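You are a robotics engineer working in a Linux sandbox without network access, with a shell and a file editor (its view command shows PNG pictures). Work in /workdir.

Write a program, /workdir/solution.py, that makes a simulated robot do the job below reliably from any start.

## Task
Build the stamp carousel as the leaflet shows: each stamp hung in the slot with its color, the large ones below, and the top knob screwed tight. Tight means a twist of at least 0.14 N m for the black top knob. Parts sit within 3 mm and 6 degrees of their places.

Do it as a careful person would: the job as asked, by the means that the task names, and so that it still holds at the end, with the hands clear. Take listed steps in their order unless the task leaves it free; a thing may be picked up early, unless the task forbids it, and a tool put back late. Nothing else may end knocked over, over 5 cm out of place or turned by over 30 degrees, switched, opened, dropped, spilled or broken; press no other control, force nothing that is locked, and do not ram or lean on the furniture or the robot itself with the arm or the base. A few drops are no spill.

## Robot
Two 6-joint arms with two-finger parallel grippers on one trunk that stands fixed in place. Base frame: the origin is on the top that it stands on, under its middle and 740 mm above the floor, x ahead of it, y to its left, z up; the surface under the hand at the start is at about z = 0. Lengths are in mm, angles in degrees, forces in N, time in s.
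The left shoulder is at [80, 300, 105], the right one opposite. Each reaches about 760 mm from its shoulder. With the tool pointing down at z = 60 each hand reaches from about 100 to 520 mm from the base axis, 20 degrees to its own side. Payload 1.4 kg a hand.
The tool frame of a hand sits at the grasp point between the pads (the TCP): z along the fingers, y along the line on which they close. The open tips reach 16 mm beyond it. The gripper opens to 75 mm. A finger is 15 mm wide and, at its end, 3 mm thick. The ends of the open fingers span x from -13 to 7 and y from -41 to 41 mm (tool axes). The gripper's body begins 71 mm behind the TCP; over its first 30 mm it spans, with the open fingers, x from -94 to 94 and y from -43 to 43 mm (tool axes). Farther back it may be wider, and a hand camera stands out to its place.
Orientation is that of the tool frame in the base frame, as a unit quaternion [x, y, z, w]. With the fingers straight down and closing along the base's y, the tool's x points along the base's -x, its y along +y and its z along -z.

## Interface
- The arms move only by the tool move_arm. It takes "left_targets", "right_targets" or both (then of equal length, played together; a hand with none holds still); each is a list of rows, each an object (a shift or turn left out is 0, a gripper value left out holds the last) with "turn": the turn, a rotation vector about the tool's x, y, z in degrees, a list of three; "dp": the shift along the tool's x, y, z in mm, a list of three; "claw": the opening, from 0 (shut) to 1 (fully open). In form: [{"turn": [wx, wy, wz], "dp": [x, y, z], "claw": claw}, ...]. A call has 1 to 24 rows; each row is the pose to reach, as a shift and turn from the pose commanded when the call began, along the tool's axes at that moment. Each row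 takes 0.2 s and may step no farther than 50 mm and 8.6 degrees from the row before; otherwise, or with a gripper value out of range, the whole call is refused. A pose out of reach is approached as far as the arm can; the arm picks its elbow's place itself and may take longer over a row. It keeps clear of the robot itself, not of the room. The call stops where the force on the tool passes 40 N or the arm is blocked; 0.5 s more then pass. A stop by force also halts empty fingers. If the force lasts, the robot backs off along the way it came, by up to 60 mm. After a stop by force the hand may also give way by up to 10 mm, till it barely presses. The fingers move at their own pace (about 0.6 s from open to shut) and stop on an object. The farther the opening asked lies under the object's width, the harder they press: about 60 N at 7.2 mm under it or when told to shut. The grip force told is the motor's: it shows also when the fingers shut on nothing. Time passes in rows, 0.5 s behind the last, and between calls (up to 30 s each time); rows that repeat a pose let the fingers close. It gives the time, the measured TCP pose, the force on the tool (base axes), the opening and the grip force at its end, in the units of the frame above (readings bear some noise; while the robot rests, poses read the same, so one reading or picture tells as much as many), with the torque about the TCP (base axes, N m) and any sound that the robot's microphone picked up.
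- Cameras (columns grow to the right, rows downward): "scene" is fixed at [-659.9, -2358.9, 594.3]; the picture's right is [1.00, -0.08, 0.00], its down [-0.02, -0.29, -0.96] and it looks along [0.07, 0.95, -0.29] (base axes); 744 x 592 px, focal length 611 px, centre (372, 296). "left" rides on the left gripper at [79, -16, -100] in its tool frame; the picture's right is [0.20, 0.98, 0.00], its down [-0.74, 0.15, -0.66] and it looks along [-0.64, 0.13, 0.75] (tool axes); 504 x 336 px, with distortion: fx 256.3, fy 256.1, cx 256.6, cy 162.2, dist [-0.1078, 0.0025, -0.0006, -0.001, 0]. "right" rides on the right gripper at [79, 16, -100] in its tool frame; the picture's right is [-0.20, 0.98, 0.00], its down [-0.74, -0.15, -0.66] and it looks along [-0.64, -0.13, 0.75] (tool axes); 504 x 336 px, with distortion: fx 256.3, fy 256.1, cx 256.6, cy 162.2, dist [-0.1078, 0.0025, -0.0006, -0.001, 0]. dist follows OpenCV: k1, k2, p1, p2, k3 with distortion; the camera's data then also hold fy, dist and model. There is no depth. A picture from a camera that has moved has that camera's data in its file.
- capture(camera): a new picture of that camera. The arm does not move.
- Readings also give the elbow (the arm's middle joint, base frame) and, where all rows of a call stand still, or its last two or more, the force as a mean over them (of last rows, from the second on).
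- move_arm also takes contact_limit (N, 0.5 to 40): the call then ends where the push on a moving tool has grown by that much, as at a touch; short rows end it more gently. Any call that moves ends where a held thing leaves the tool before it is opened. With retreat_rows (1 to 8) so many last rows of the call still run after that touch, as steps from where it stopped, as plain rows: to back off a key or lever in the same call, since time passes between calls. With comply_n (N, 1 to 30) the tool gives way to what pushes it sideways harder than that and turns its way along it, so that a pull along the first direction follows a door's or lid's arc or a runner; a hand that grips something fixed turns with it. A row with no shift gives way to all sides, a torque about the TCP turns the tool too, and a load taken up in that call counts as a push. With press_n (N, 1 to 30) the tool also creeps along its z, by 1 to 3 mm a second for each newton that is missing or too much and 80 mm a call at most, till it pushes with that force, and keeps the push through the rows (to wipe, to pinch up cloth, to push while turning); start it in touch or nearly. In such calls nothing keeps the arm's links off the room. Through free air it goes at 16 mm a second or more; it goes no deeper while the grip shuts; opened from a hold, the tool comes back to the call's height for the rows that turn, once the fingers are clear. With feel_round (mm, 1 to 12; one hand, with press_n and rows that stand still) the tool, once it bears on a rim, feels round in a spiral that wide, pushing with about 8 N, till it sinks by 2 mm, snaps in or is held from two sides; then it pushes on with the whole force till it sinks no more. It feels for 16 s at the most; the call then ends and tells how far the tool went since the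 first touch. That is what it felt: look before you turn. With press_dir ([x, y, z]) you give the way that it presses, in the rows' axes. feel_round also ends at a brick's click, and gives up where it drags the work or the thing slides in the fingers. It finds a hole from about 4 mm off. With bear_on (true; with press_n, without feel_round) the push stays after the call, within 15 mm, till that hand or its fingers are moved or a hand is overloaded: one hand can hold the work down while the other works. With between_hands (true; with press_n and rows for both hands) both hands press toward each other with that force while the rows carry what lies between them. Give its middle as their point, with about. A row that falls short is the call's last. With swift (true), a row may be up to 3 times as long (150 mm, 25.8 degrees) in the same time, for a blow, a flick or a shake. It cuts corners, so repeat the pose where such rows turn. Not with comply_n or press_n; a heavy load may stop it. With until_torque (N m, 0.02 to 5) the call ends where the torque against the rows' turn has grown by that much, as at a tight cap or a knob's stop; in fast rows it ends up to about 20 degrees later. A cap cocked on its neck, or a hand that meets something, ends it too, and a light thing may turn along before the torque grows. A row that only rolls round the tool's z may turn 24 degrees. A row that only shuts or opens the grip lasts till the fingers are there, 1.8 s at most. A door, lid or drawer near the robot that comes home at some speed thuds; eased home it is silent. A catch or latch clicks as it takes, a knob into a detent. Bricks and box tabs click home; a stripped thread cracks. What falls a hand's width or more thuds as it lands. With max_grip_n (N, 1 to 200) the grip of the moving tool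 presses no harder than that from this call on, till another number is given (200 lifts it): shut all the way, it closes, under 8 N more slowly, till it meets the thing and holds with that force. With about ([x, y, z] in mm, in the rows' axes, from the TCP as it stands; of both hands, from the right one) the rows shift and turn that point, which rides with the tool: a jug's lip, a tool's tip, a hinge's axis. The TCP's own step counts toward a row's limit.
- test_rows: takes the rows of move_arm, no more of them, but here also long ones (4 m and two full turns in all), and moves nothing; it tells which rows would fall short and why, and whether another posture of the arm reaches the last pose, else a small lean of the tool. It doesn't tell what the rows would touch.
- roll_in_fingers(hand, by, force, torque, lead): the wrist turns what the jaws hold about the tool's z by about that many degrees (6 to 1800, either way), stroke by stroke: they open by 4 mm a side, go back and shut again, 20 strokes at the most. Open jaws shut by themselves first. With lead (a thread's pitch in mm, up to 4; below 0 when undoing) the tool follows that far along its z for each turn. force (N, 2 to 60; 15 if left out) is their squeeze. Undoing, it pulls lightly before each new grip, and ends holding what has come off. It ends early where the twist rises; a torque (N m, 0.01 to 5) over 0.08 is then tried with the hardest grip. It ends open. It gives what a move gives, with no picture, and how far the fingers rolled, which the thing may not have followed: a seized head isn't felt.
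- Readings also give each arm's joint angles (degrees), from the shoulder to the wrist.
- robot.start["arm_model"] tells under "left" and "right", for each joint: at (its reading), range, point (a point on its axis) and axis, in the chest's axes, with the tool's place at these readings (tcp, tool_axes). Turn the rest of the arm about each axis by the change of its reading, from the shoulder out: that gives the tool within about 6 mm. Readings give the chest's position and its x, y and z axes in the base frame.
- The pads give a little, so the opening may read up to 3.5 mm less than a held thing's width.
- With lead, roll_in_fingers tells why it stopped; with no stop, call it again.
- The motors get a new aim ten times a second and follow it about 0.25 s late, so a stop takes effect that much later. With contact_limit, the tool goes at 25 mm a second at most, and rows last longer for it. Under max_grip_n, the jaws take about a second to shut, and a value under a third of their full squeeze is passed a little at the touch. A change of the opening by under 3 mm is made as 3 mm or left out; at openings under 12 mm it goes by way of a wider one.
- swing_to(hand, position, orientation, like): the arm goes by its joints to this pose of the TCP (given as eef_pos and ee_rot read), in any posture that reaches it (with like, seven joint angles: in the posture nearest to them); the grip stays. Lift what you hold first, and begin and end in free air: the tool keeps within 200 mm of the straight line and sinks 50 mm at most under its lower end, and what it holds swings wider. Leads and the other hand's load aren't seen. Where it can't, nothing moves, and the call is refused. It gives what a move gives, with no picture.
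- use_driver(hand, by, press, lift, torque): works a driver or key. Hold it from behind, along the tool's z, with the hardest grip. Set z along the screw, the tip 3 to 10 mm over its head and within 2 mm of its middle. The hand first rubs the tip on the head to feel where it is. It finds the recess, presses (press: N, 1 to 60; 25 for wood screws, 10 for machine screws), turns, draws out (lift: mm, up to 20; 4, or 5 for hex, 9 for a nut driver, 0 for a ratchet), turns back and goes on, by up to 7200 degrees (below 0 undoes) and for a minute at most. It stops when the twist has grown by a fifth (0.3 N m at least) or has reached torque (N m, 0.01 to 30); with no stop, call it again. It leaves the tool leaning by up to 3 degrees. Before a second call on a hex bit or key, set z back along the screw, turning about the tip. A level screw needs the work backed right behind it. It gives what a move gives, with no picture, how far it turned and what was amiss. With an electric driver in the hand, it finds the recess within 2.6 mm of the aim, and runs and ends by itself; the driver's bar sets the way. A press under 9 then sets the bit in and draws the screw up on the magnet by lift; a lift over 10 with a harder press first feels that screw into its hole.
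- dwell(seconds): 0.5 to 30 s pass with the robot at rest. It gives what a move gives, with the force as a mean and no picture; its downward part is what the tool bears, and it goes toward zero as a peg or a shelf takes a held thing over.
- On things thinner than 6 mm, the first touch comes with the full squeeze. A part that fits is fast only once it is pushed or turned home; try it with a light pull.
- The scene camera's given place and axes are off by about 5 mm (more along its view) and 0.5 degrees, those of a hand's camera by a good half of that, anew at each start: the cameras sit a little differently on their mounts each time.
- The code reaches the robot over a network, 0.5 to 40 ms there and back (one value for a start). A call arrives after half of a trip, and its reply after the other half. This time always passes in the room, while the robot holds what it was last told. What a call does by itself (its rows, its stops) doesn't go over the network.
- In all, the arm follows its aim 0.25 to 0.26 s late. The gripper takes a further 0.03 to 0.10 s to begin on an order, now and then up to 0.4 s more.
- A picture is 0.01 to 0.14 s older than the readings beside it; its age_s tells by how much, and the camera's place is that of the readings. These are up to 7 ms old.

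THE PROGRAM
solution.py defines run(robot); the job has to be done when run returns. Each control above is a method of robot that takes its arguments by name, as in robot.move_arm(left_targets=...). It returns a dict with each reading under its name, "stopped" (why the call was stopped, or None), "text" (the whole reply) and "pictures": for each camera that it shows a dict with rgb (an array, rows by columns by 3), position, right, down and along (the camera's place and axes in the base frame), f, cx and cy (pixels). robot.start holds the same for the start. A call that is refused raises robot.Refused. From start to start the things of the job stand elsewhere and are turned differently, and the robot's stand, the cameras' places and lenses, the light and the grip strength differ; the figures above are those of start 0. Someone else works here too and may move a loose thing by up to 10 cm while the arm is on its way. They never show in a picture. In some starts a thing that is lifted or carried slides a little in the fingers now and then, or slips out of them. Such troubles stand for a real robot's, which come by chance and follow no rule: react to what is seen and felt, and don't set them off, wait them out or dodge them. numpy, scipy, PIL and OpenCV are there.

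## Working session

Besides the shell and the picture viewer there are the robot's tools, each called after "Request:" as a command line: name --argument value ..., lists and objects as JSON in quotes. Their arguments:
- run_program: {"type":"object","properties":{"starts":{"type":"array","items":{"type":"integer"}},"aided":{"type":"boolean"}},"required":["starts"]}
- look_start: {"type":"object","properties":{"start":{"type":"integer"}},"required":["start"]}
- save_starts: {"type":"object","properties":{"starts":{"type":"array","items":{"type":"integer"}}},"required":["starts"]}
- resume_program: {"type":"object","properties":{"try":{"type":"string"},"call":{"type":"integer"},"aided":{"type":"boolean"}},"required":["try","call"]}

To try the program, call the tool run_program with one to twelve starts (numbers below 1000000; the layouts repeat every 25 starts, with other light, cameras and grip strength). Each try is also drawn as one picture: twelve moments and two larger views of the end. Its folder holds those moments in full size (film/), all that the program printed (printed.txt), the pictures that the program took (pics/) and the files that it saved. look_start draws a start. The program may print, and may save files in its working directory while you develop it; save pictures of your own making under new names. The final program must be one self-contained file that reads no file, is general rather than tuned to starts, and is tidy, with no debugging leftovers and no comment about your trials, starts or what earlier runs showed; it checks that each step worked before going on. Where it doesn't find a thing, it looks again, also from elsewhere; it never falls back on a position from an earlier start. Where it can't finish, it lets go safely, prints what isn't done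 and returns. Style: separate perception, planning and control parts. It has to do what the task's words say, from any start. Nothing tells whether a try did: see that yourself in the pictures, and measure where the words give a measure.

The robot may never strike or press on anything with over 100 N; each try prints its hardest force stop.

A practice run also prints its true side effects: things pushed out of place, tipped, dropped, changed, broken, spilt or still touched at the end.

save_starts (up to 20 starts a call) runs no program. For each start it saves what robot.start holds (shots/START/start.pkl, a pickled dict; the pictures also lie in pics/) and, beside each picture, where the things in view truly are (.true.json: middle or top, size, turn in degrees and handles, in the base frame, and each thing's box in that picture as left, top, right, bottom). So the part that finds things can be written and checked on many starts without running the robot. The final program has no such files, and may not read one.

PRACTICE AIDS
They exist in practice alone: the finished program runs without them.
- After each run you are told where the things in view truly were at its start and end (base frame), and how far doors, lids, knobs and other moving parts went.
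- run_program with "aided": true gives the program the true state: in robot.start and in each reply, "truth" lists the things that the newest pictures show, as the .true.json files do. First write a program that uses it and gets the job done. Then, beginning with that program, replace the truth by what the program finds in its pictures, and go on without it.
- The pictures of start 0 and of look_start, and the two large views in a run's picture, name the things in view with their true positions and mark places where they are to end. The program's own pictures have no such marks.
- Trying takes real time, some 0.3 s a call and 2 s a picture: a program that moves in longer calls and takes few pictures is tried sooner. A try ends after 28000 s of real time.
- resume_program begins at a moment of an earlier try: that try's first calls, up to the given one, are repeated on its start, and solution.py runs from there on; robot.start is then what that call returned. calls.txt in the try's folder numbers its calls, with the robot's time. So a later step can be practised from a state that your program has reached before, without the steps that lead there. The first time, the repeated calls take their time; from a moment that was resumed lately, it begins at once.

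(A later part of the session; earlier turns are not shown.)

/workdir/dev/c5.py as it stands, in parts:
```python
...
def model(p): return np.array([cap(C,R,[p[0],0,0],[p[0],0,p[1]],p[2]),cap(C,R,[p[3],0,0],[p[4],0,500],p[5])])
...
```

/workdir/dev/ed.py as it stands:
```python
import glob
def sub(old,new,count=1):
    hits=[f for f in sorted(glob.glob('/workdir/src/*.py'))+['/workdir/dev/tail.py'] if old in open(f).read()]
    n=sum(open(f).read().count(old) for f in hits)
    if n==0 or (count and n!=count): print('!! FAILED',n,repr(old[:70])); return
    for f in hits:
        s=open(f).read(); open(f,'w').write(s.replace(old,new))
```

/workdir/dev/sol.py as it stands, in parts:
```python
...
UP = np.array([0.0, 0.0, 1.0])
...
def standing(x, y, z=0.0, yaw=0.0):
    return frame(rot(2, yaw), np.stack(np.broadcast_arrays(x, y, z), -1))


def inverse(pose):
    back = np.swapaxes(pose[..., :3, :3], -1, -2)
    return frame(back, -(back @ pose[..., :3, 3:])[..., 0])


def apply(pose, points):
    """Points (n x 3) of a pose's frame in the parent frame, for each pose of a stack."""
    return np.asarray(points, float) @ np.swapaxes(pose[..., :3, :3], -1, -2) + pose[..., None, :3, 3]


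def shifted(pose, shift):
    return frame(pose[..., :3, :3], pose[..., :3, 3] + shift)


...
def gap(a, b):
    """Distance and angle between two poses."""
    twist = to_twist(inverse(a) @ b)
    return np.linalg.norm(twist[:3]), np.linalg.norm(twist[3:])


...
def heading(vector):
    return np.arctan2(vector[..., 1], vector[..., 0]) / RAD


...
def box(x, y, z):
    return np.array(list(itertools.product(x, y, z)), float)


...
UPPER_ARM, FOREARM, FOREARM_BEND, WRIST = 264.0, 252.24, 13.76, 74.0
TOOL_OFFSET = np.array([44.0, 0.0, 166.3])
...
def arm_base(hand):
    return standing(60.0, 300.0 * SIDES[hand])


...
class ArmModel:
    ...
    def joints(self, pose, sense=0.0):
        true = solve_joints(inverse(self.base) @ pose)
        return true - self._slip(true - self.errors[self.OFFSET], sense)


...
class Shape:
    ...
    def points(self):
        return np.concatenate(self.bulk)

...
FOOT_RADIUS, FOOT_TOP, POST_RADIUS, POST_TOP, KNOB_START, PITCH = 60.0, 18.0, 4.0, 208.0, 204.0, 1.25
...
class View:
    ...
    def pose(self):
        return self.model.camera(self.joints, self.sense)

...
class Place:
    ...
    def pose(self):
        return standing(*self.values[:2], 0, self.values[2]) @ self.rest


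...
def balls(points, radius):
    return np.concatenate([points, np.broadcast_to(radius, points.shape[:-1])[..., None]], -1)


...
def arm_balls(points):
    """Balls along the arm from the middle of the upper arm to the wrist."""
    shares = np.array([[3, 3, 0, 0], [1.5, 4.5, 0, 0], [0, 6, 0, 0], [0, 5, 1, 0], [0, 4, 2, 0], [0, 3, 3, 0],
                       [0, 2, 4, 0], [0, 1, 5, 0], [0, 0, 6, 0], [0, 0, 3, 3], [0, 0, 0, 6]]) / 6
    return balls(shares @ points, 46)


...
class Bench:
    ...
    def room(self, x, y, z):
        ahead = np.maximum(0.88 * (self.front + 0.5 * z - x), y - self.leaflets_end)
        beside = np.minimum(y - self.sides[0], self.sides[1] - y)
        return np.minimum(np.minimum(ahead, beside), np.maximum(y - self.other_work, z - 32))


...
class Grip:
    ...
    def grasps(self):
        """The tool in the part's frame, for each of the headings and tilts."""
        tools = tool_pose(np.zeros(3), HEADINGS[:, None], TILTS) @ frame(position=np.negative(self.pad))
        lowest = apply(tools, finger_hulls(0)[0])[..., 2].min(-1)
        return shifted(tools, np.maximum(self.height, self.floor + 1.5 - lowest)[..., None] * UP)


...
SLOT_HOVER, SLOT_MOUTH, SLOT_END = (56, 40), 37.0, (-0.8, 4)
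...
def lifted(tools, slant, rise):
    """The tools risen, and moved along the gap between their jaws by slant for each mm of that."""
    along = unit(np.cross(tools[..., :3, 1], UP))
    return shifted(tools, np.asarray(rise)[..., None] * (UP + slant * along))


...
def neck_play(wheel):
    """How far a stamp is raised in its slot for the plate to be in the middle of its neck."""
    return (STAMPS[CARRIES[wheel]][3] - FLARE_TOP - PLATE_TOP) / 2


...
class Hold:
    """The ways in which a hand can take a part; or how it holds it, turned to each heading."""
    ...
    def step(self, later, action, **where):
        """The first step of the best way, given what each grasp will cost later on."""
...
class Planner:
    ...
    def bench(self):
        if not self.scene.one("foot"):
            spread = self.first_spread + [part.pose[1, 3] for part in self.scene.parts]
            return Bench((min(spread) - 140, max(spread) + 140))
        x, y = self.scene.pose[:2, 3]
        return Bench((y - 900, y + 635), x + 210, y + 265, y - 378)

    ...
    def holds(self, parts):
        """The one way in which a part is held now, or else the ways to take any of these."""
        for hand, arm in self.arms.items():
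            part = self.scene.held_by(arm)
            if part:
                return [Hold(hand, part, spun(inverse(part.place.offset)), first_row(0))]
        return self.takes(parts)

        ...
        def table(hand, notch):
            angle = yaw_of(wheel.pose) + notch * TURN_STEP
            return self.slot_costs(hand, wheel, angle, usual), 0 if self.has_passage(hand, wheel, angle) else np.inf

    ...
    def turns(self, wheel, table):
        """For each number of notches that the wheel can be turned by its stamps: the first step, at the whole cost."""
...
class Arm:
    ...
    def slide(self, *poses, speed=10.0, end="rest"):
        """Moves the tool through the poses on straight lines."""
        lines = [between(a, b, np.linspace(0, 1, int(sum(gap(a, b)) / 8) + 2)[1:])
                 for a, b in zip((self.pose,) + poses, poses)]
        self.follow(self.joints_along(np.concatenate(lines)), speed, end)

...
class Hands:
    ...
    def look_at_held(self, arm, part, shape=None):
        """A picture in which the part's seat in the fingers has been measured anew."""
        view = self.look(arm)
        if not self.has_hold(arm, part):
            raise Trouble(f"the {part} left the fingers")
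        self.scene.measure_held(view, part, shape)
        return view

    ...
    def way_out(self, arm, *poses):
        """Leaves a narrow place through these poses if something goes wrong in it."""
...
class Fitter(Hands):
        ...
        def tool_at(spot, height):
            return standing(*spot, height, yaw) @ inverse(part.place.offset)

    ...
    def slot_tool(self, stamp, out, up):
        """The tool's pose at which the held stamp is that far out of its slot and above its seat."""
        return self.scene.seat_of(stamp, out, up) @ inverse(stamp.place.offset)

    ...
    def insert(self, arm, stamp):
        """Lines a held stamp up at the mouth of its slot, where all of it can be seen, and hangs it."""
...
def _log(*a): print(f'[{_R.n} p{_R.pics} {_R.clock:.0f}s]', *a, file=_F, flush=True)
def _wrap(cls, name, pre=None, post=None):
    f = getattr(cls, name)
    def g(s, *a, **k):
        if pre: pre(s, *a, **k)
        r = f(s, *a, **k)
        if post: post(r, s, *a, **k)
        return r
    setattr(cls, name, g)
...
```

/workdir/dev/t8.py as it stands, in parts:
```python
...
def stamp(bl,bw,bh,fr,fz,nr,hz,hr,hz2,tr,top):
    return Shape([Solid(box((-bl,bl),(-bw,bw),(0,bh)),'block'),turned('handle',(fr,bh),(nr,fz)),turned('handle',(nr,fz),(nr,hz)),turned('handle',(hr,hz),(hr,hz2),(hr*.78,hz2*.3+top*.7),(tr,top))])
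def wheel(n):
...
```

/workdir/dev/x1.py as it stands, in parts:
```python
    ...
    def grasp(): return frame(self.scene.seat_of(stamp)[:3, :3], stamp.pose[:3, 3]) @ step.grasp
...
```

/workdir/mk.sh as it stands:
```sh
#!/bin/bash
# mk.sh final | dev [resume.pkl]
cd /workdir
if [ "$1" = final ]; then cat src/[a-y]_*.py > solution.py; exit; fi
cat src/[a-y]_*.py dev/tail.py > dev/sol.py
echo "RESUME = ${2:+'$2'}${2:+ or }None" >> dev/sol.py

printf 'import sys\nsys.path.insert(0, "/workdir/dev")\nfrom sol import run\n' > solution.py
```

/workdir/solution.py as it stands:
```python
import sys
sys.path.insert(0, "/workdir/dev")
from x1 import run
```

```bash
cd /workdir; cp -r src /tmp/src_037; cat > /tmp/e.py <<'E'
import sys; sys.path.insert(0,'/workdir/dev')
from ed import sub
sub('''@dataclass
class Bench:''','''def base_room(x, y, z):
    """The distance to the nearer of the arms' bases, each a box on the table."""
    base = arm_base("left")[:3, 3]
    beyond = abs(x - base[0]) - 38, abs(abs(y) - base[1]) - 102, z - 68
    return np.sqrt(sum(np.maximum(axis, 0) ** 2 for axis in beyond))


@dataclass
class Bench:''')
sub('''    """What an arm has to keep clear of: upright columns, the bench's bounds and a floor."""''','''    """What an arm has to keep clear of: upright columns, the arms' bases, the bench's bounds and a floor."""''')
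sub('''        free = np.minimum((self.bench.room(x, y, z) - radius).min(-1), self.FAR)''','''        free = np.minimum((np.minimum(self.bench.room(x, y, z), base_room(x, y, z)) - radius).min(-1), self.FAR)''')
sub('''        costs = 2 * np.clip(1 - room / 15, 0, 1) ** 2 + 4''','''        costs = 7 * np.clip(1 - room / 15, 0, 1) ** 4 + 4''')
sub('''np.nan_to_num(0.6 * (joints[..., 2] - FOREARM_BEND - 5), nan=-90))''','''np.nan_to_num((joints[..., 2] - FOREARM_BEND) ** 2 / 60, nan=-90))''')
sub('''        body = np.vstack([arm_balls(points), balls(apply(tool, [[-44, 0, -90], [-10, 0, -20], [87, 0, -110]]), 60)])
        columns = [(x, y, radius, z - radius, z + radius) for x, y, z, radius in body]
        columns += [(*arm.model.base[:2, 3], 42, 0, 140) for arm in self.arms.values()] + [(-50, 0, 60, 0, 1500)]
''','''        foot = np.vstack([apply(arm_base(other.hand), box([0], (-60, 0, 60), [34])), np.linspace(*points[:2], 5)[:2]])
        body = np.vstack([balls(foot, 50), arm_balls(points),
                          balls(apply(tool, [[-44, 0, -90], [-10, 0, -20], [87, 0, -110]]), 60)])
        columns = [(x, y, radius, z - radius, z + radius) for x, y, z, radius in body] + MAST
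''')
sub('''FINISHED = [''','''MAST = [(0, 0, 55, 0, 75), (-42, 0, 56, 0, 1500)]
FINISHED = [''')
# repeats
sub('''            holds.append(Hold(hand, part, grasps, costs + self.SWITCH * (hand != self.last[0]), ways))''','''            repeats = sum(np.isclose(grasps[..., 2, 0], grasp[2, 0]) for which, grasp in part.taken if which == hand)
            costs = costs + self.REPEAT * np.maximum(repeats - 1, 0) + self.SWITCH * (hand != self.last[0])
            holds.append(Hold(hand, part, grasps, costs, ways))''')
sub("    SWITCH, TURN, RELAY = 0.4, 1.5, 4.5","    SWITCH, REPEAT, TURN, RELAY = 0.4, 1.2, 1.5, 4.5")
sub("        self.inspected = self.reseated = 0\n","        self.inspected, self.reseated, self.taken = 0, 0, []\n")
sub('''        tool = pose @ step.grasp
        with self.way_out(arm, lifted(tool, slant, rise)):
''','''        tool = pose @ step.grasp
        self.planner.last = (arm.hand, tool)
        part.taken.append((arm.hand, step.grasp))
        with self.way_out(arm, lifted(tool, slant, rise)):
''')
sub('''                   key=lambda tool: gap(tool, arm.pose)[1])
''','''                   key=lambda tool: gap(tool, arm.pose)[1])
        self.planner.last = (arm.hand, tool)
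''')
# descent
sub('''                for height in np.linspace(POST_TOP - 16, lowest - 1, int((POST_TOP - lowest) / 45) + 2):
                    arm.slide(tool_at(post, height), speed=7, end="touch")
                    post = (post + part.pose[:2, 3]) / 2
                    if part.pose[2, 3] > height + 12:
                        break
                self.look_at_held(arm, part)
''','''                self.lower(arm, part, lowest)
                self.look_at_held(arm, part)
''')
sub('''    def thread(self, step):
        arm, part, yaw''','''    def lower(self, arm, part, lowest):
        """Leads a part down the post. Drag bends the soft wrist forward, which would make the part
        jam, so the hand keeps a little behind the post, and more so after a jam."""
        behind = arm.pose[:3, :3] @ (TOOL_OFFSET + WRIST / 2 * UP) * [-0.01, -0.01, 0]
        goal, jams = shifted(arm.pose, behind), 0
        while jams < 3:
            height = part.pose[2, 3]
            drop = min(height - lowest + 1, 12 + POST_TOP - height, 45)
            goal[2, 3] = arm.pose[2, 3] - drop
            arm.slide(goal, speed=7, end="touch")
            miss = arm.pose[:3, 3] - goal[:3, 3]
            if miss[2] > 7:
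                jams += 1
                goal = shifted(goal, behind * (-3 if jams == 2 else 1) + (miss[2] + 4) * UP)
                arm.slide(goal, speed=5, end="touch")
            elif height - drop < lowest:
                return
            else:
                goal = shifted(goal, miss / 2)

    def thread(self, step):
        arm, part, yaw''')
# turning
sub('''        turns = standing(0, 0, 0, np.linspace(0, step.angle, int(abs(step.angle) / 5) + 1))
        start = inverse(self.scene.pose) @ self.slot_tool(stamp, 0, neck_play(wheel.kind) - 2)
        try:
            arm.slide(*self.scene.pose @ turns @ start, speed=10, end="touch")
''','''        turns = self.scene.pose @ standing(0, 0, 0, np.linspace(0, step.angle, int(abs(step.angle) / 5) + 1))
        leading, raised = (inverse(self.scene.pose) @ self.slot_tool(stamp, *where) for where in (SLOT_LEAD, SLOT_END))
        try:
            arm.slide(*(turns @ leading)[:len(turns) * bool(step.angle)], turns[-1] @ raised, speed=12, end="touch")
''')
sub('''SLOT_HOVER, SLOT_MOUTH, SLOT_END = (56, 40), 37.0, (-0.8, 4)
''','''SLOT_HOVER, SLOT_MOUTH, SLOT_END = (56, 40), 37.0, (-0.8, 4)
# A stamp that leads the wheel round bears on it lightly, so that the others do not rattle.
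SLOT_LEAD = (3, -2)
''')
sub("            job.__dict__.setdefault('active', None);","            for p in job.scene.parts: p.__dict__.setdefault('taken', [])\n            job.__dict__.setdefault('active', None);")
sub("_wrap(Job, 'screw', None,","_wrap(Job, 'lower', None, lambda r, s, a, p, l: _log('  lowered', p.pose[:3, 3] - s.scene.pose[:3, 3], l))\n_wrap(Job, 'screw', None,")
E
python3 /tmp/e.py; ./mk.sh dev; cd dev; ls /tmp/scene*.pkl; (python3 p2.py 11 7 22 1 202 203 > /tmp/o1 2>&1 &  python3 p2.py 204 205 206 207 3 4 6 > /tmp/o2 2>&1; wait); cut -c1-110 /tmp/o1 /tmp/o2
```

```text
/tmp/scene104.pkl
/tmp/scene107.pkl
/tmp/scene108.pkl
/tmp/scene11.pkl
/tmp/scene111.pkl
/tmp/scene113.pkl
/tmp/scene121.pkl
/tmp/scene122.pkl
/tmp/scene124.pkl
11 18s ['left', 'right'] turns 3 relays 3 | -31/31/191 11/32/183 6/32/183 r-1/31/191 l-14/32/183 61/32/183 l21
7 13s ['left', 'right'] turns 6 relays 2 | -13/32/180 12/32/180 42/32/180 -8/32/180 -13/32/180 22/32/180 -58/3
22 11s ['left', 'right'] turns 2 relays 2 | -8/33/175 12/33/175 r-31/31/182 37/33/175 NONE-10 67/33/175 22/33/
1 15s ['left', 'right'] turns 3 relays 2 | -14/33/182 9/33/182 16/33/182 -65/27/194 r-16/33/182 r9/33/182 11/3
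202 16s ['left', 'right'] turns 6 relays 1 | -1/32/184 l61/31/186 11/31/186 14/32/184 l6/31/186 -14/31/186 r-1
203 13s ['left', 'right'] turns 6 relays 0 | r-11/31/182 l6/33/181 NONE15 -9/33/181 16/33/181 -14/33/181 -9/33
204 14s ['left', 'right'] turns 4 relays 1 | 16/33/185 -14/33/185 -21/33/182 -66/33/182 NONE15 l16/33/185 -14/
205 16s ['left', 'right'] turns 5 relays 1 | 27/31/185 -3/31/185 -8/31/185 -36/31/184 -6/31/184 r-11/31/184 12
206 21s ['left', 'right'] turns 2 relays 3 | -9/31/176 NONE15 -14/31/176 -11/32/187 -16/32/187 56/31/176 16/31
207 15s ['left', 'right'] turns 6 relays 2 | -16/32/181 19/32/181 39/32/181 -11/32/181 -6/32/181 19/32/181 -61
3 Traceback (most recent call last):
  File "/workdir/dev/p2.py", line 56, in <module>
    print(s,end=' '); sim(fresh(s))
                          ~~~~~^^^
  File "/workdir/dev/p2.py", line 51, in fresh
    else: S=pickle.load(open(min(glob.glob(sorted(glob.glob(f'/workdir/runs/*_start{s}/st'))[-1]+'/*'),key=lam
                                           ~~~~~~~~~~~~~~~~~~~~~~~~~~~~~~~~~~~~~~~~~~~~~~~~~^^^^
IndexError: list index out of range
```

```bash
cd /workdir; cat > /tmp/e.py <<'E'
import sys; sys.path.insert(0,'/workdir/dev')
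from ed import sub
sub('''        turns = self.scene.pose @ standing(0, 0, 0, np.linspace(0, step.angle, int(abs(step.angle) / 5) + 1))
        leading, raised = (inverse(self.scene.pose) @ self.slot_tool(stamp, *where) for where in (SLOT_LEAD, SLOT_END))
        try:
            arm.slide(*(turns @ leading)[:len(turns) * bool(step.angle)], turns[-1] @ raised, speed=12, end="touch")
''','''        post, angles = self.scene.pose, np.linspace(0, step.angle, int(abs(step.angle) / 5) + 1)
        turns = post @ standing(0, 0, 0, angles) @ inverse(post)
        arc = turns @ self.slot_tool(stamp, *SLOT_LEAD) if step.angle else ()
        try:
            arm.slide(*arc, turns[-1] @ self.slot_tool(stamp, *SLOT_END), speed=12, end="touch")
''')
sub("heading(stamp.centre - self.scene.pose[:3, 3]) - self.planner","heading(stamp.centre - post[:3, 3]) - self.planner")
E
python3 /tmp/e.py; ./mk.sh dev; cat dev/tr.sh
```

```text
#!/bin/bash
# tr.sh RUN: the notable lines of each trace of a run
for d in /workdir/runs/$1_*; do echo "== $d"; grep -E "TROUBLE|STOP|SEARCH|refind|SOUND|twist|TABLE|False|hung None|discover|READ_LABEL|TURN.*ang 0" $d/trace.txt | cut -c1-${2:-150}; cat $d/crash.txt 2>/dev/null; done
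```

Request:
run_program --starts '[203,204,208,209,210,211]' --aided true

```text
start 203: the program ran to its end; ended at 1729 s after 857 calls; force stops 0; side effects: none; picture: runs/038_start203/film.png
truly, at the start (base frame, mm): long wooden sleeve middle [462.0, 149.0, 33.0], turned 68.0 degrees; large stamp wheel middle [424.0, 380.0, 15.0], turned -82.0 degrees; large red stamp middle [135.0, 217.0, 32.0], turned 7.0 degrees; large blue stamp middle [204.0, 440.0, 32.0], turned 66.0 degrees; large yellow stamp middle [301.0, 26.0, 32.0], turned -92.0 degrees; large purple stamp middle [105.0, 473.0, 32.0], turned -73.0 degrees; large green stamp middle [164.0, 152.0, 32.0], turned 4.0 degrees; large pink stamp middle [274.0, 565.0, 32.0], turned 101.0 degrees; large teal stamp middle [214.0, 81.0, 32.0], turned -81.0 degrees; large orange stamp middle [183.0, 330.0, 32.0], turned 102.0 degrees; short wooden sleeve middle [221.0, 10.0, 23.0], turned -107.0 degrees; small stamp wheel middle [415.0, -24.0, 15.0], turned 82.0 degrees; small orange stamp middle [315.0, -164.0, 29.0], turned 161.0 degrees; small green stamp middle [110.0, -44.0, 29.0], turned -28.0 degrees; small red stamp middle [150.0, 23.0, 29.0], turned -152.0 degrees; small blue stamp middle [416.0, -177.0, 29.0], turned 11.0 degrees
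truly, at the end (base frame, mm): long wooden sleeve middle [335.0, 140.0, 51.0], turned 114.0 degrees; large stamp wheel middle [334.0, 140.0, 98.0], turned -171.0 degrees; large red stamp middle [266.0, 129.0, 75.0], turned -81.0 degrees; large blue stamp middle [293.0, 84.0, 75.0], turned -36.0 degrees; large yellow stamp middle [346.0, 72.0, 75.0], turned 9.0 degrees; large teal stamp middle [324.0, 208.0, 75.0], turned -170.0 degrees; large orange stamp middle [279.0, 181.0, 75.0], turned -127.0 degrees; small stamp wheel middle [334.0, 141.0, 173.0], turned 143.0 degrees; small black stamp middle [293.0, 172.0, 153.0], turned -127.0 degrees; small orange stamp middle [287.0, 121.0, 153.0], turned -67.0 degrees; small green stamp middle [327.0, 89.0, 153.0], turned -6.0 degrees; small red stamp middle [375.0, 110.0, 153.0], turned 52.0 degrees; small yellow stamp middle [340.0, 191.0, 153.0], turned 174.0 degrees; brass collar middle [334.0, 141.0, 192.0], turned -21.0 degrees; black top knob middle [335.0, 140.0, 212.0], turned -68.0 degrees; yellow tab card middle [297.0, -382.0, 14.0], turned 0.0 degrees
Trying again: row 8 (row 8: the arm would meet the robot's body; short by 6.0 mm and 0.0 degrees).
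Trying again: row 5 (row 5: the arm would meet the robot's body; short by 4.0 mm and 0.0 degrees).
Trying again: row 6 (row 6: the arm would meet the robot's body; short by 3.0 mm and 0.0 degrees).
Trying again: row 8 (row 8: the arm would meet the robot's body; short by 6.0 mm and 0.0 degrees).
Trying again: row 13 (row 13: the arm can't take that pose from this posture; short by 30.0 mm and 5.0 degrees).
The carousel is built and its knob is tight.
VERDICT ?brass collar ?black top knob 0/0.4/bl4 0/-0.6/bl0 -1/-0.6/re3 0/-0.9/ye2 0/-0.6/bl1 1/-1.3/te6 2/-1.2/pi5 0/-0.9/or1 0/-1.1/re0 -1/-1.4/or7 1/0.5/gr2 1/-1.6/ye5 1/0.8/pu3 1/-0.3/gr4
calls 857 pics 177 clock 1728 real 734 cpu 50

start 204: the program ran to its end; ended at 1850 s after 922 calls; force stops 0; side effects: none; picture: runs/038_start204/film.png
truly, at the start (base frame, mm): long wooden sleeve middle [462.0, -169.0, 33.0], turned 41.0 degrees; large stamp wheel middle [421.0, 36.0, 15.0], turned 179.0 degrees; large red stamp middle [288.0, -16.0, 32.0], turned -158.0 degrees; large blue stamp middle [205.0, 187.0, 32.0], turned 130.0 degrees; large yellow stamp middle [472.0, 219.0, 32.0], turned 43.0 degrees; large green stamp middle [127.0, -124.0, 32.0], turned -118.0 degrees; large pink stamp middle [370.0, 310.0, 32.0], turned 166.0 degrees; large teal stamp middle [196.0, 100.0, 32.0], turned 152.0 degrees; short wooden sleeve middle [244.0, -234.0, 23.0], turned -19.0 degrees; small stamp wheel middle [402.0, -424.0, 15.0], turned 90.0 degrees; small black stamp middle [208.0, -412.0, 29.0], turned 29.0 degrees; small orange stamp middle [195.0, -229.0, 29.0], turned 113.0 degrees; small green stamp middle [170.0, -367.0, 29.0], turned 18.0 degrees; small blue stamp middle [227.0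, -331.0, 29.0], turned 176.0 degrees; small yellow stamp middle [400.0, -309.0, 29.0], turned -18.0 degrees; brass collar middle [481.0, -100.0, 4.0], turned -100.0 degrees
truly, at the end (base frame, mm): large stamp wheel middle [335.0, -160.0, 98.0], turned -40.0 degrees; large red stamp middle [389.0, -205.0, 75.0], turned 50.0 degrees; large blue stamp middle [404.0, -155.0, 75.0], turned 94.0 degrees; large purple stamp middle [329.0, -90.0, 75.0], turned -176.0 degrees; large green stamp middle [283.0, -116.0, 75.0], turned -130.0 degrees; large pink stamp middle [264.0, -166.0, 75.0], turned -83.0 degrees; large teal stamp middle [290.0, -213.0, 75.0], turned -40.0 degrees; large orange stamp middle [341.0, -229.0, 75.0], turned 4.0 degrees; short wooden sleeve middle [335.0, -160.0, 136.0], turned -36.0 degrees; small stamp wheel middle [335.0, -160.0, 173.0], turned 4.0 degrees; small black stamp middle [386.0, -157.0, 153.0], turned 94.0 degrees; small orange stamp middle [358.0, -115.0, 153.0], turned 152.0 degrees; small green stamp middle [304.0, -112.0, 153.0], turned -151.0 degrees; small red stamp middle [284.0, -164.0, 153.0], turned -85.0 degrees; small blue stamp middle [312.0, -206.0, 153.0], turned -28.0 degrees; small yellow stamp middle [363.0, -204.0, 153.0], turned 35.0 degrees
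Trying again: row 3 (row 3: the arm would meet the other arm; short by 3.0 mm and 1.0 degrees).
Trying again: row 5 (row 5: the arm would meet the other arm; short by 5.0 mm and 0.0 degrees).
Trying again: row 14 (row 14: the arm would meet the other arm; short by 3.0 mm and 0.0 degrees).
Trying again: row 5 (row 5: the arm would meet the other arm; short by 4.0 mm and 0.0 degrees).
Trying again: stopped in row 6 (right hand): the held thing left the tool; the commanded pose is now the measured one.
Trying again: stopped in row 6 (right hand): the held thing left the tool; the commanded pose is now the measured one.
Trying again: the knob is not to be seen.
Trying again: the knob is not on the post.
Trying again: the knob was not found.
Not done: knob not fitted, knob not tight.
VERDICT !black top knob [-29.   24.  -34.5] 0/-0.9/bl6 1/-0.8/re3 -1/0.3/pu3 -2/-0.6/bl4 0/0.3/re0 !small green stamp -5/5.1/gr2 -2/-1.5/or1 1/0.2/ye5 -1/-0.8/bl1 0/-0.5/te6 0/-1.9/gr4 -1/-0.7/or7 0/-1.2/ye2 2/1.3/pi5
calls 922 pics 222 clock 1850 real 701 cpu 98

start 208: the program ran to its end; ended at 374 s after 183 calls; force stops 0; side effects: none; picture: runs/038_start208/film.png
truly, at the start (base frame, mm): long wooden sleeve middle [210.0, 156.0, 33.0], turned -41.0 degrees; large stamp wheel middle [400.0, 468.0, 15.0], turned -177.0 degrees; large red stamp middle [243.0, 463.0, 32.0], turned 2.0 degrees; large blue stamp middle [273.0, 337.0, 32.0], turned -170.0 degrees; large yellow stamp middle [470.0, 602.0, 32.0], turned -23.0 degrees; large green stamp middle [54.0, 443.0, 32.0], turned -92.0 degrees; large pink stamp middle [325.0, 692.0, 32.0], turned 55.0 degrees; large teal stamp middle [182.0, 411.0, 32.0], turned -138.0 degrees; large orange stamp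 middle [267.0, 661.0, 32.0], turned 78.0 degrees; short wooden sleeve middle [468.0, 70.0, 23.0], turned 87.0 degrees; small stamp wheel middle [516.0, -58.0, 15.0], turned 90.0 degrees; small black stamp middle [119.0, -51.0, 29.0], turned 16.0 degrees; small green stamp middle [319.0, 41.0, 29.0], turned -93.0 degrees; small red stamp middle [340.0, -83.0, 29.0], turned 122.0 degrees; small yellow stamp middle [320.0, -21.0, 29.0], turned 111.0 degrees; black top knob middle [388.0, 36.0, 15.0], turned -83.0 degrees
truly, at the end (base frame, mm): large stamp wheel middle [400.0, 468.0, 15.0], turned -177.0 degrees; large red stamp middle [243.0, 463.0, 32.0], turned 2.0 degrees; large yellow stamp middle [470.0, 602.0, 32.0], turned -23.0 degrees; large purple stamp middle [145.0, 485.0, 32.0], turned -161.0 degrees; large green stamp middle [54.0, 443.0, 32.0], turned -92.0 degrees; large pink stamp middle [325.0, 692.0, 32.0], turned 55.0 degrees; large teal stamp middle [182.0, 411.0, 32.0], turned -138.0 degrees; large orange stamp middle [267.0, 661.0, 32.0], turned 78.0 degrees; short wooden sleeve middle [468.0, 70.0, 23.0], turned 87.0 degrees; small stamp wheel middle [516.0, -58.0, 15.0], turned 90.0 degrees; small black stamp middle [119.0, -51.0, 29.0], turned 16.0 degrees; small green stamp middle [319.0, 41.0, 29.0], turned -93.0 degrees; small red stamp middle [340.0, -83.0, 29.0], turned 122.0 degrees; small blue stamp middle [262.0, 40.0, 29.0], turned 97.0 degrees; small yellow stamp middle [320.0, -21.0, 29.0], turned 111.0 degrees; black top knob middle [388.0, 36.0, 15.0], turned -83.0 degrees
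Stopping: the foot and both wheels were not all found.
Not done: large wheel not fitted, small wheel not fitted, large stamp not found, small stamp not found, long sleeve not found, short sleeve not found, collar not found, knob not found, foot not found, knob not tight.
VERDICT !long wooden sleeve [-190.  -312.   -17.5] !large stamp wheel [  0.   0. -83.] !short wooden sleeve [  68.  -398.  -112.5] !small stamp wheel [ 116. -526. -158.] ?brass collar !black top knob [ -12.  -432.  -196.5]
calls 183 pics 68 clock 374 real 138 cpu 31

start 209: the program ran to its end; ended at 1788 s after 908 calls; force stops 0; side effects: none; picture: runs/038_start209/film.png
truly, at the start (base frame, mm): long wooden sleeve middle [463.0, 63.0, 33.0], turned -177.0 degrees; large stamp wheel middle [411.0, 439.0, 15.0], turned -10.0 degrees; large red stamp middle [449.0, 238.0, 32.0], turned 23.0 degrees; large blue stamp middle [203.0, 539.0, 32.0], turned 123.0 degrees; large yellow stamp middle [248.0, -16.0, 32.0], turned -12.0 degrees; large green stamp middle [180.0, 175.0, 32.0], turned 136.0 degrees; large pink stamp middle [140.0, 378.0, 32.0], turned 160.0 degrees; large teal stamp middle [310.0, 275.0, 32.0], turned 110.0 degrees; large orange stamp middle [174.0, 270.0, 32.0], turned 80.0 degrees; short wooden sleeve middle [378.0, 50.0, 23.0], turned 96.0 degrees; small stamp wheel middle [429.0, -57.0, 15.0], turned 89.0 degrees; small black stamp middle [371.0, -194.0, 29.0], turned 82.0 degrees; small orange stamp middle [205.0, -220.0, 29.0], turned 44.0 degrees; small green stamp middle [52.0, -83.0, 29.0], turned 123.0 degrees; small blue stamp middle [274.0, -143.0, 29.0], turned -118.0 degrees; small yellow stamp middle [505.0, 131.0, 29.0], turned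 73.0 degrees
truly, at the end (base frame, mm): long wooden sleeve middle [334.0, 140.0, 51.0], turned -164.0 degrees; large stamp wheel middle [333.0, 140.0, 98.0], turned -34.0 degrees; large red stamp middle [390.0, 101.0, 75.0], turned 57.0 degrees; large blue stamp middle [402.0, 153.0, 75.0], turned 100.0 degrees; large purple stamp middle [320.0, 208.0, 75.0], turned -170.0 degrees; large green stamp middle [276.0, 180.0, 75.0], turned -125.0 degrees; large pink stamp middle [265.0, 128.0, 75.0], turned -79.0 degrees; large teal stamp middle [293.0, 83.0, 75.0], turned -34.0 degrees; large orange stamp middle [346.0, 73.0, 75.0], turned 10.0 degrees; short wooden sleeve middle [334.0, 140.0, 136.0], turned 107.0 degrees; small stamp wheel middle [334.0, 141.0, 173.0], turned 28.0 degrees; small black stamp middle [378.0, 165.0, 153.0], turned 118.0 degrees; small orange stamp middle [335.0, 192.0, 153.0], turned 178.0 degrees; small green stamp middle [289.0, 167.0, 153.0], turned -122.0 degrees; small red stamp middle [289.0, 116.0, 153.0], turned -62.0 degrees; small blue stamp middle [333.0, 89.0, 153.0], turned -2.0 degrees
Trying again: row 7 (row 7: the arm would meet the robot's body; short by 9.0 mm and 0.0 degrees).
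Trying again: row 6 (row 6: the arm would meet the robot's body; short by 5.0 mm and 0.0 degrees).
Trying again: row 6 (row 6: the arm would meet the robot's body; short by 4.0 mm and 0.0 degrees).
Trying again: row 3 (row 3: the arm would meet the robot's body; short by 7.0 mm and 0.0 degrees).
The carousel is built and its knob is tight.
VERDICT ?brass collar ?black top knob 0/-0.4/te6 0/-1.9/bl0 0/-0.0/gr2 1/-0.9/re0 -1/-0.4/gr4 -2/-1.4/ye5 0/-0.5/re3 -1/-0.1/ye2 -1/-1.8/or7 0/-1.0/or1 -1/-0.8/pu3 0/-0.9/pi5 -1/0.2/bl1 0/0.0/bl4
calls 908 pics 185 clock 1788 real 767 cpu 65

start 210: the program ran to its end; ended at 1772 s after 884 calls; force stops 0; side effects: none; picture: runs/038_start210/film.png
truly, at the start (base frame, mm): long wooden sleeve middle [427.0, 232.0, 33.0], turned 104.0 degrees; large stamp wheel middle [435.0, 431.0, 15.0], turned -94.0 degrees; large red stamp middle [306.0, 565.0, 32.0], turned 132.0 degrees; large blue stamp middle [296.0, 285.0, 32.0], turned -37.0 degrees; large yellow stamp middle [370.0, 244.0, 32.0], turned 126.0 degrees; large green stamp middle [216.0, 392.0, 32.0], turned -71.0 degrees; large pink stamp middle [274.0, 483.0, 32.0], turned 143.0 degrees; large teal stamp middle [299.0, 369.0, 32.0], turned -70.0 degrees; large orange stamp middle [59.0, 452.0, 32.0], turned 104.0 degrees; short wooden sleeve middle [465.0, 178.0, 23.0], turned -73.0 degrees; small stamp wheel middle [398.0, -55.0, 15.0], turned 131.0 degrees; small black stamp middle [149.0, -128.0, 29.0], turned 68.0 degrees; small orange stamp middle [175.0, 131.0, 29.0], turned -146.0 degrees; small green stamp middle [258.0, -202.0, 29.0], turned 176.0 degrees; small red stamp middle [225.0, 156.0, 29.0], turned -12.0 degrees;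 small blue stamp middle [227.0, 86.0, 29.0], turned -99.0 degrees
truly, at the end (base frame, mm): large stamp wheel middle [333.0, 141.0, 98.0], turned -49.0 degrees; large red stamp middle [378.0, 88.0, 75.0], turned 40.0 degrees; large purple stamp middle [339.0, 210.0, 75.0], turned 175.0 degrees; large green stamp middle [288.0, 194.0, 75.0], turned -140.0 degrees; large pink stamp middle [264.0, 148.0, 75.0], turned -94.0 degrees; large teal stamp middle [280.0, 96.0, 75.0], turned -50.0 degrees; large orange stamp middle [329.0, 72.0, 75.0], turned -5.0 degrees; small stamp wheel middle [333.0, 142.0, 173.0], turned 3.0 degrees; small black stamp middle [384.0, 143.0, 153.0], turned 94.0 degrees; small orange stamp middle [356.0, 187.0, 153.0], turned 152.0 degrees; small green stamp middle [305.0, 184.0, 153.0], turned -146.0 degrees; small red stamp middle [281.0, 138.0, 153.0], turned -87.0 degrees; small blue stamp middle [310.0, 96.0, 153.0], turned -27.0 degrees; small yellow stamp middle [362.0, 98.0, 153.0], turned 33.0 degrees; brass collar middle [333.0, 141.0, 192.0], turned -124.0 degrees; black top knob middle [333.0, 141.0, 212.0], turned -6.0 degrees
Trying again: row 8 (row 8: the arm would meet the robot's body; short by 4.0 mm and 0.0 degrees).
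Trying again: the collar sticks on the post.
The carousel is built and its knob is tight.
VERDICT -1/-0.5/ye2 -1/-0.7/pu3 0/-0.6/bl4 -1/-0.5/re0 1/-1.0/bl0 -1/-0.5/gr4 -1/-0.5/te6 0/0.2/re3 -1/-0.8/bl1 -1/-1.5/or1 0/-0.6/pi5 1/-1.5/gr2 0/0.7/ye5 -1/-0.9/or7
calls 884 pics 190 clock 1772 real 794 cpu 59

start 211: the program ran to its end; ended at 1742 s after 906 calls; force stops 0; side effects: none; picture: runs/038_start211/film.png
truly, at the start (base frame, mm): long wooden sleeve middle [504.0, -325.0, 33.0], turned 65.0 degrees; large stamp wheel middle [421.0, 55.0, 15.0], turned -50.0 degrees; large red stamp middle [203.0, 70.0, 32.0], turned 149.0 degrees; large yellow stamp middle [205.0, 153.0, 32.0], turned -178.0 degrees; large purple stamp middle [339.0, 261.0, 32.0], turned 158.0 degrees; large green stamp middle [410.0, 248.0, 32.0], turned -102.0 degrees; large pink stamp middle [65.0, -153.0, 32.0], turned 63.0 degrees; large teal stamp middle [229.0, 264.0, 32.0], turned 41.0 degrees; large orange stamp middle [169.0, -183.0, 32.0], turned -150.0 degrees; short wooden sleeve middle [360.0, -290.0, 23.0], turned -120.0 degrees; small stamp wheel middle [422.0, -456.0, 15.0], turned -175.0 degrees; small black stamp middle [158.0, -392.0, 29.0], turned 109.0 degrees; small orange stamp middle [264.0, -371.0, 29.0], turned -71.0 degrees; small green stamp middle [233.0, -187.0, 29.0], turned 92.0 degrees; small red stamp middle [132.0, -324.0, 29.0], turned -164.0 degrees; small yellow stamp middle [272.0, -279.0, 29.0], turned -169.0 degrees
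truly, at the end (base frame, mm): long wooden sleeve middle [335.0, -160.0, 51.0], turned 82.0 degrees; large stamp wheel middle [335.0, -160.0, 98.0], turned -174.0 degrees; large red stamp middle [266.0, -167.0, 75.0], turned -84.0 degrees; large blue stamp middle [290.0, -212.0, 75.0], turned -39.0 degrees; large yellow stamp middle [342.0, -229.0, 75.0], turned 10.0 degrees; large purple stamp middle [389.0, -203.0, 75.0], turned 50.0 degrees; large green stamp middle [404.0, -152.0, 75.0], turned 95.0 degrees; large pink stamp middle [379.0, -106.0, 75.0], turned 139.0 degrees; large teal stamp middle [327.0, -91.0, 75.0], turned -174.0 degrees; large orange stamp middle [281.0, -116.0, 75.0], turned -128.0 degrees; short wooden sleeve middle [334.0, -159.0, 136.0], turned -132.0 degrees; small stamp wheel middle [334.0, -159.0, 173.0], turned 96.0 degrees; small black stamp middle [329.0, -109.0, 153.0], turned -174.0 degrees; small orange stamp middle [287.0, -139.0, 153.0], turned -114.0 degrees; small green stamp middle [293.0, -190.0, 153.0], turned -53.0 degrees; small red stamp middle [340.0, -210.0, 153.0], turned 7.0 degrees
Trying again: row 5 (row 5: the arm would meet the robot's body; short by 4.0 mm and 0.0 degrees).
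Trying again: row 6 (row 6: the arm would meet the robot's body; short by 4.0 mm and 0.0 degrees).
The carousel is built and its knob is tight.
VERDICT !brass collar [ 103.   32. -188.] ?black top knob 1/0.4/bl4 1/-0.6/re3 0/-0.9/or1 -1/-0.5/gr4 0/-0.6/re0 1/-0.6/gr2 -2/-0.3/pi5 !small yellow stamp -24/180.0/ye5 0/-1.8/bl0 0/-1.2/bl1 0/-0.5/te6 -1/-1.0/pu3 1/-0.3/or7 4/-0.6/ye2
calls 906 pics 196 clock 1742 real 752 cpu 63
```

```bash
cd /workdir; ls; ls src dev runs | head -150; wc -l src/*; cat mk.sh
```

```text
dev
mk.sh
pics
runs
shots
solution.py
src
start0
dev:
V5.pkl
__pycache__
an7.py
an7b.py
an7c.py
b1.py
b2.py
b3.py
b4.py
b5.py
body.pkl
body.py
body2.pkl
body3.py
c1.py
c2.py
c3.py
c4.py
c5.py
c6.py
c7.py
c8.py
cal6.pkl
cal6b.pkl
cam.py
drv.py
e3.py
e4.py
e5.py
ed.py
errfit.py
ex.py
fing.pkl
fing.py
fing2.py
gn.py
h1.py
h10.py
h11.py
h2.py
h3.py
h4.py
h5.py
h6.py
h7.py
h8.py
h9.py
kin.py
lib.py
meas.py
mont.py
p1.py
p2.py
p3.py
pv.py
q1.py
rec.py
s1.py
sol.py
t1.py
t10.py
t11.py
t12.py
t13.py
t14.py
t15.py
t16.py
t17.py
t18.py
t19.py
t2.py
t20.py
t21.py
t22.py
t23.py
t3.py
t4.py
t5.py
t6.py
t7.py
t8.py
t9.py
tail.py
tr.sh
trace.txt
v1.py
wheelfit.py
x1.py
y1.py
y2.py
y3.py
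z1.py
z2.py
z3.py
z4.py
z5.py

runs:
002_start1
004_start0
005_start6
006_start6
007_start31
007_start56
007_start6
007_start81
008_start6
009_start6
010_start6
011_start6
012_start6
013_start6
014_start6
015_start6
016_start6
017_start6
018_start104
018_start107
018_start108
018_start111
018_start113
018_start121
018_start122
018_start124
019_start6
020_start6
021_start6
022_start6
023_start6
024_start6
025_start1
025_start11
025_start22
025_start7
026_start1
026_start11
026_start22
026_start7
027_start22
028_start11
029_start11
030_start200
030_start207
031_start7
032_start202
032_start203
032_start206
032_start207
033_start203
   115 src/a_geometry.py
   124 src/b_arm.py
   169 src/c_parts.py
   207 src/d_view.py
    87 src/e_map.py
   167 src/f_find.py
   319 src/f_scene.py
   200 src/g_space.py
   465 src/h_plan.py
   169 src/k_control.py
   377 src/l_skills.py
   199 src/m_job.py
  2598 total
#!/bin/bash
# mk.sh final | dev [resume.pkl]
cd /workdir
if [ "$1" = final ]; then cat src/[a-y]_*.py > solution.py; exit; fi
cat src/[a-y]_*.py dev/tail.py > dev/sol.py
echo "RESUME = ${2:+'$2'}${2:+ or }None" >> dev/sol.py

printf 'import sys\nsys.path.insert(0, "/workdir/dev")\nfrom sol import run\n' > solution.py
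```

```bash
cd /workdir; cat src/m_job.py
```

```text
# ======================================================================================
# The job
# ======================================================================================

class Unfinished(Exception):
    """The job cannot go on."""


class Job(Fitter):
    LOOSE_KINDS = [kind for kind in SHAPES if kind not in WHEELS and kind != "foot"]

    def __init__(self, robot):
        super().__init__(robot)
        self.lenses = {hand: self.look(arm, robot.start) for hand, arm in self.arms.items()}

    @property
    def stretch(self):
        """The range of y in which the kit may lie."""
        return self.scene.pose[1, 3] + np.array([-450, 560]) if self.scene.one("foot") else (-700, 1100)

    def raise_hands(self):
        for arm in self.arms.values():
            arm.synchronize()
            place = arm.pose[:3, 3]
            arm.slide(tool_pose([*place[:2], 265], heading(place - arm.model.base[:3, 3]), 33), speed=25, end="roughly")

    def look_round(self, views):
        """Adds pictures of the whole table from above, and finds the wheels and the foot on the way."""
        points = table_grid((20, 545), (-700, 1100), 26).reshape(-1, 3) + 20 * UP
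        reach = {hand: np.linalg.norm(points - arm_base(hand)[:3, 3], axis=1) for hand in SIDES}
        needs = {hand: np.where(points[:, 1] * side > -60, 2.5, 1.0) * (reach[hand] > 70) * (reach[hand] < 740)
                 for hand, side in SIDES.items()}
        for hand in list(SIDES) * 3:
            arm, need, (low, high) = self.arms[hand], needs[hand], self.stretch
            need *= (points[:, 1] > low) & (points[:, 1] < high)
            wheels = [wheel.centre for wheel in self.scene.parts if wheel.kind in WHEELS and wheel.resting]
            if hand not in self.planner.hands:
                need += sum(4.0 * (np.linalg.norm(points - wheel, axis=1) < 90) for wheel in wheels)
            space, new = self.planner.space(hand, floor=POST_TOP + 7), []
            chosen, needs[hand] = choose_lookouts(space, self.lenses[hand], points, need, 6)
            for joints in chosen:
                with suppress(Trouble):
                    if arm.opening > 2 * SHUT:
                        arm.grip(SHUT)
                    self.travel(arm, arm.model.tool(joints), "roughly")
                    new.append(self.look(arm))
            views += new
            self.scene.find_wheels(new)
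            self.scene.discover(views, ["foot"], self.stretch, 0.66)

    def find_missing(self, views):
        """Finds the parts in these pictures, with a close look wherever one may be."""
        visited = []
        for attempt in range(9):
            leads = self.scene.discover(views, self.LOOSE_KINDS, self.stretch, 0.7)
            leads = [lead for lead in leads if all(np.linalg.norm(lead - old) > 45 for old in visited)]
            if not self.scene.missing() or not leads:
                break
            visited.append(leads[0])
            for side in range(2):
                with suppress(Trouble):
                    views.append(self.look_closely(leads[0] + 30 * UP))
                    self.scene.review(views[-1])
        self.scene.discover(views, self.LOOSE_KINDS, self.stretch, 0.58)

    def survey(self, views):
        for attempt in range(2):
            self.look_round(views)
            if self.scene.one("foot"):
                self.find_missing(views)
            if not self.scene.missing():
                break
        if not all(self.scene.one(kind) for kind in ("foot", *WHEELS)):
            raise Unfinished("the foot and both wheels were not all found")
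        self.scene.read_colors(views)

    def begin(self):
        views = list(self.lenses.values())
        self.scene.find_wheels(views)
        self.raise_hands()
        self.survey(views)

    def read_label(self, stamp):
        stamp.inspected += 1
        view = self.look_closely(stamp.pose[:3, 3] + 12 * UP, stamp.pose[:3, 1])
        self.confirm(view, stamp)

    def search(self, part):
        """Looks for a lost part around the place where it was last known."""
        centre, views = part.pose[:3, 3] * [1, 1, 0] + 20 * UP, []
        for shift in [np.zeros(3)] * 2 + list(circle(110, count=5)):
            with suppress(Trouble):
                views.append(self.look_closely(centre + shift))
                self.scene.review(views[-1])
                if self.scene.refind(views[-2:], part, 130 + np.linalg.norm(shift), 0.66):
                    return
        self.look_round(views)
        if not self.scene.refind(views, part, 500, 0.66):
            part.abandoned = True
            raise Trouble(f"the {part} was not found")

    def advance(self, parts, plan):
        """Does the next thing that one of these parts needs; plan chooses among those on the table."""
        for held in filter(None, map(self.scene.held_by, self.arms.values())):
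            step = plan([held]) if held in parts else Step(np.inf)
            return self.perform(step if step.cost < np.inf else self.planner.clear_away([held]))
        for part in parts:
            if part.lost:
                return self.search(part)
            if part.lying:
                parts, plan = [part], self.planner.clear_away
                break
            if not part.resting:
                return self.perform(self.planner.reseat(part)) if part.kind in STAMPS else self.inspect(part)
            if part.kind in STAMPS and part.label < 0.6 and part.inspected < 3:
                return self.read_label(part)
        step = plan(parts)
        if step.cost == np.inf:
            step = self.planner.make_way(parts[0])
            parts[0].abandoned = step.cost == np.inf
        return self.perform(step)

    def perform(self, step):
        if step.cost == np.inf:
            raise Trouble("no hand can do the next step")
        {"take": self.take, "table": self.leave, "post": self.thread, "slot": self.hang, "turn": self.turn}[step.action](step)

    def persist(self, pending, act, patience):
        """Acts on the parts that pending lists until there are none, and tries again after trouble."""
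        troubles = 0
        for attempt in range(5 * patience):
            parts = [part for part in pending() if not part.abandoned]
            if not parts or troubles > patience:
                return
            try:
                act(parts)
            except Trouble as trouble:
                print(f"Trying again: {trouble}.")
                troubles += 1
                self.planner.shun()
                for arm in self.arms.values():
                    self.notice_loss(arm)

    def make_room(self):
        """Moves what stands too near the post, before the large wheel comes over it."""
        def pending():
            return [part for part in self.scene.parts if not part.fitted and part.kind != "large wheel"
                    and (not part.resting or self.planner.in_the_way(part))]

        self.persist(pending, lambda parts: self.advance(parts[:1], self.planner.clear_away), 8)

    def fit(self, kind, plan):
        def pending():
            return [part for part in self.scene.all_of(kind) if not part.fitted]

        self.persist(pending, lambda parts: self.advance(parts, plan), 6 + 2 * COUNTS[kind])
        if kind in self.scene.missing():
            self.survey([])
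        for part in pending():
            part.abandoned = False
        self.persist(pending, lambda parts: self.advance(parts, plan), 8)
        if kind in SEATS and (pending() or kind in self.scene.missing()):
            raise Unfinished(f"the {kind} could not be fitted")

    def build(self):
        self.begin()
        for kind in SEATS:
            if kind == "large wheel":
                self.make_room()
            self.fit(kind, self.planner.thread)
            if kind in CARRIES:
                self.fit(CARRIES[kind], self.planner.hang)
        knob = self.scene.one("knob")
        self.persist(lambda: [knob] * (not knob.tight),
                     lambda parts: self.tighten(knob) if knob.fitted else self.advance(parts, self.planner.thread), 6)

    def finish(self):
        """Puts down what is still held, clears the hands, and tells what is not done."""
        for arm in self.arms.values():
            self.persist(lambda: [part for part in [self.scene.held_by(arm)] if part],
                         lambda parts: self.leave(self.planner.clear_away(parts)), 3)
        for arm in self.arms.values():
            with suppress(Trouble):
                self.park(arm)
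        undone = [f"{part} not fitted" for part in self.scene.parts if not part.fitted]
        undone += [f"{kind} not found" for kind in self.scene.missing()]
        undone += ["knob not tight"] * (not any(part.tight for part in self.scene.parts))
        print("Not done: " + ", ".join(undone) + "." if undone else "The carousel is built and its knob is tight.")


def run(robot):
    job = Job(robot)
    try:
        job.build()
    except (Unfinished, Trouble) as reason:
        print(f"Stopping: {reason}.")
    job.finish()
```

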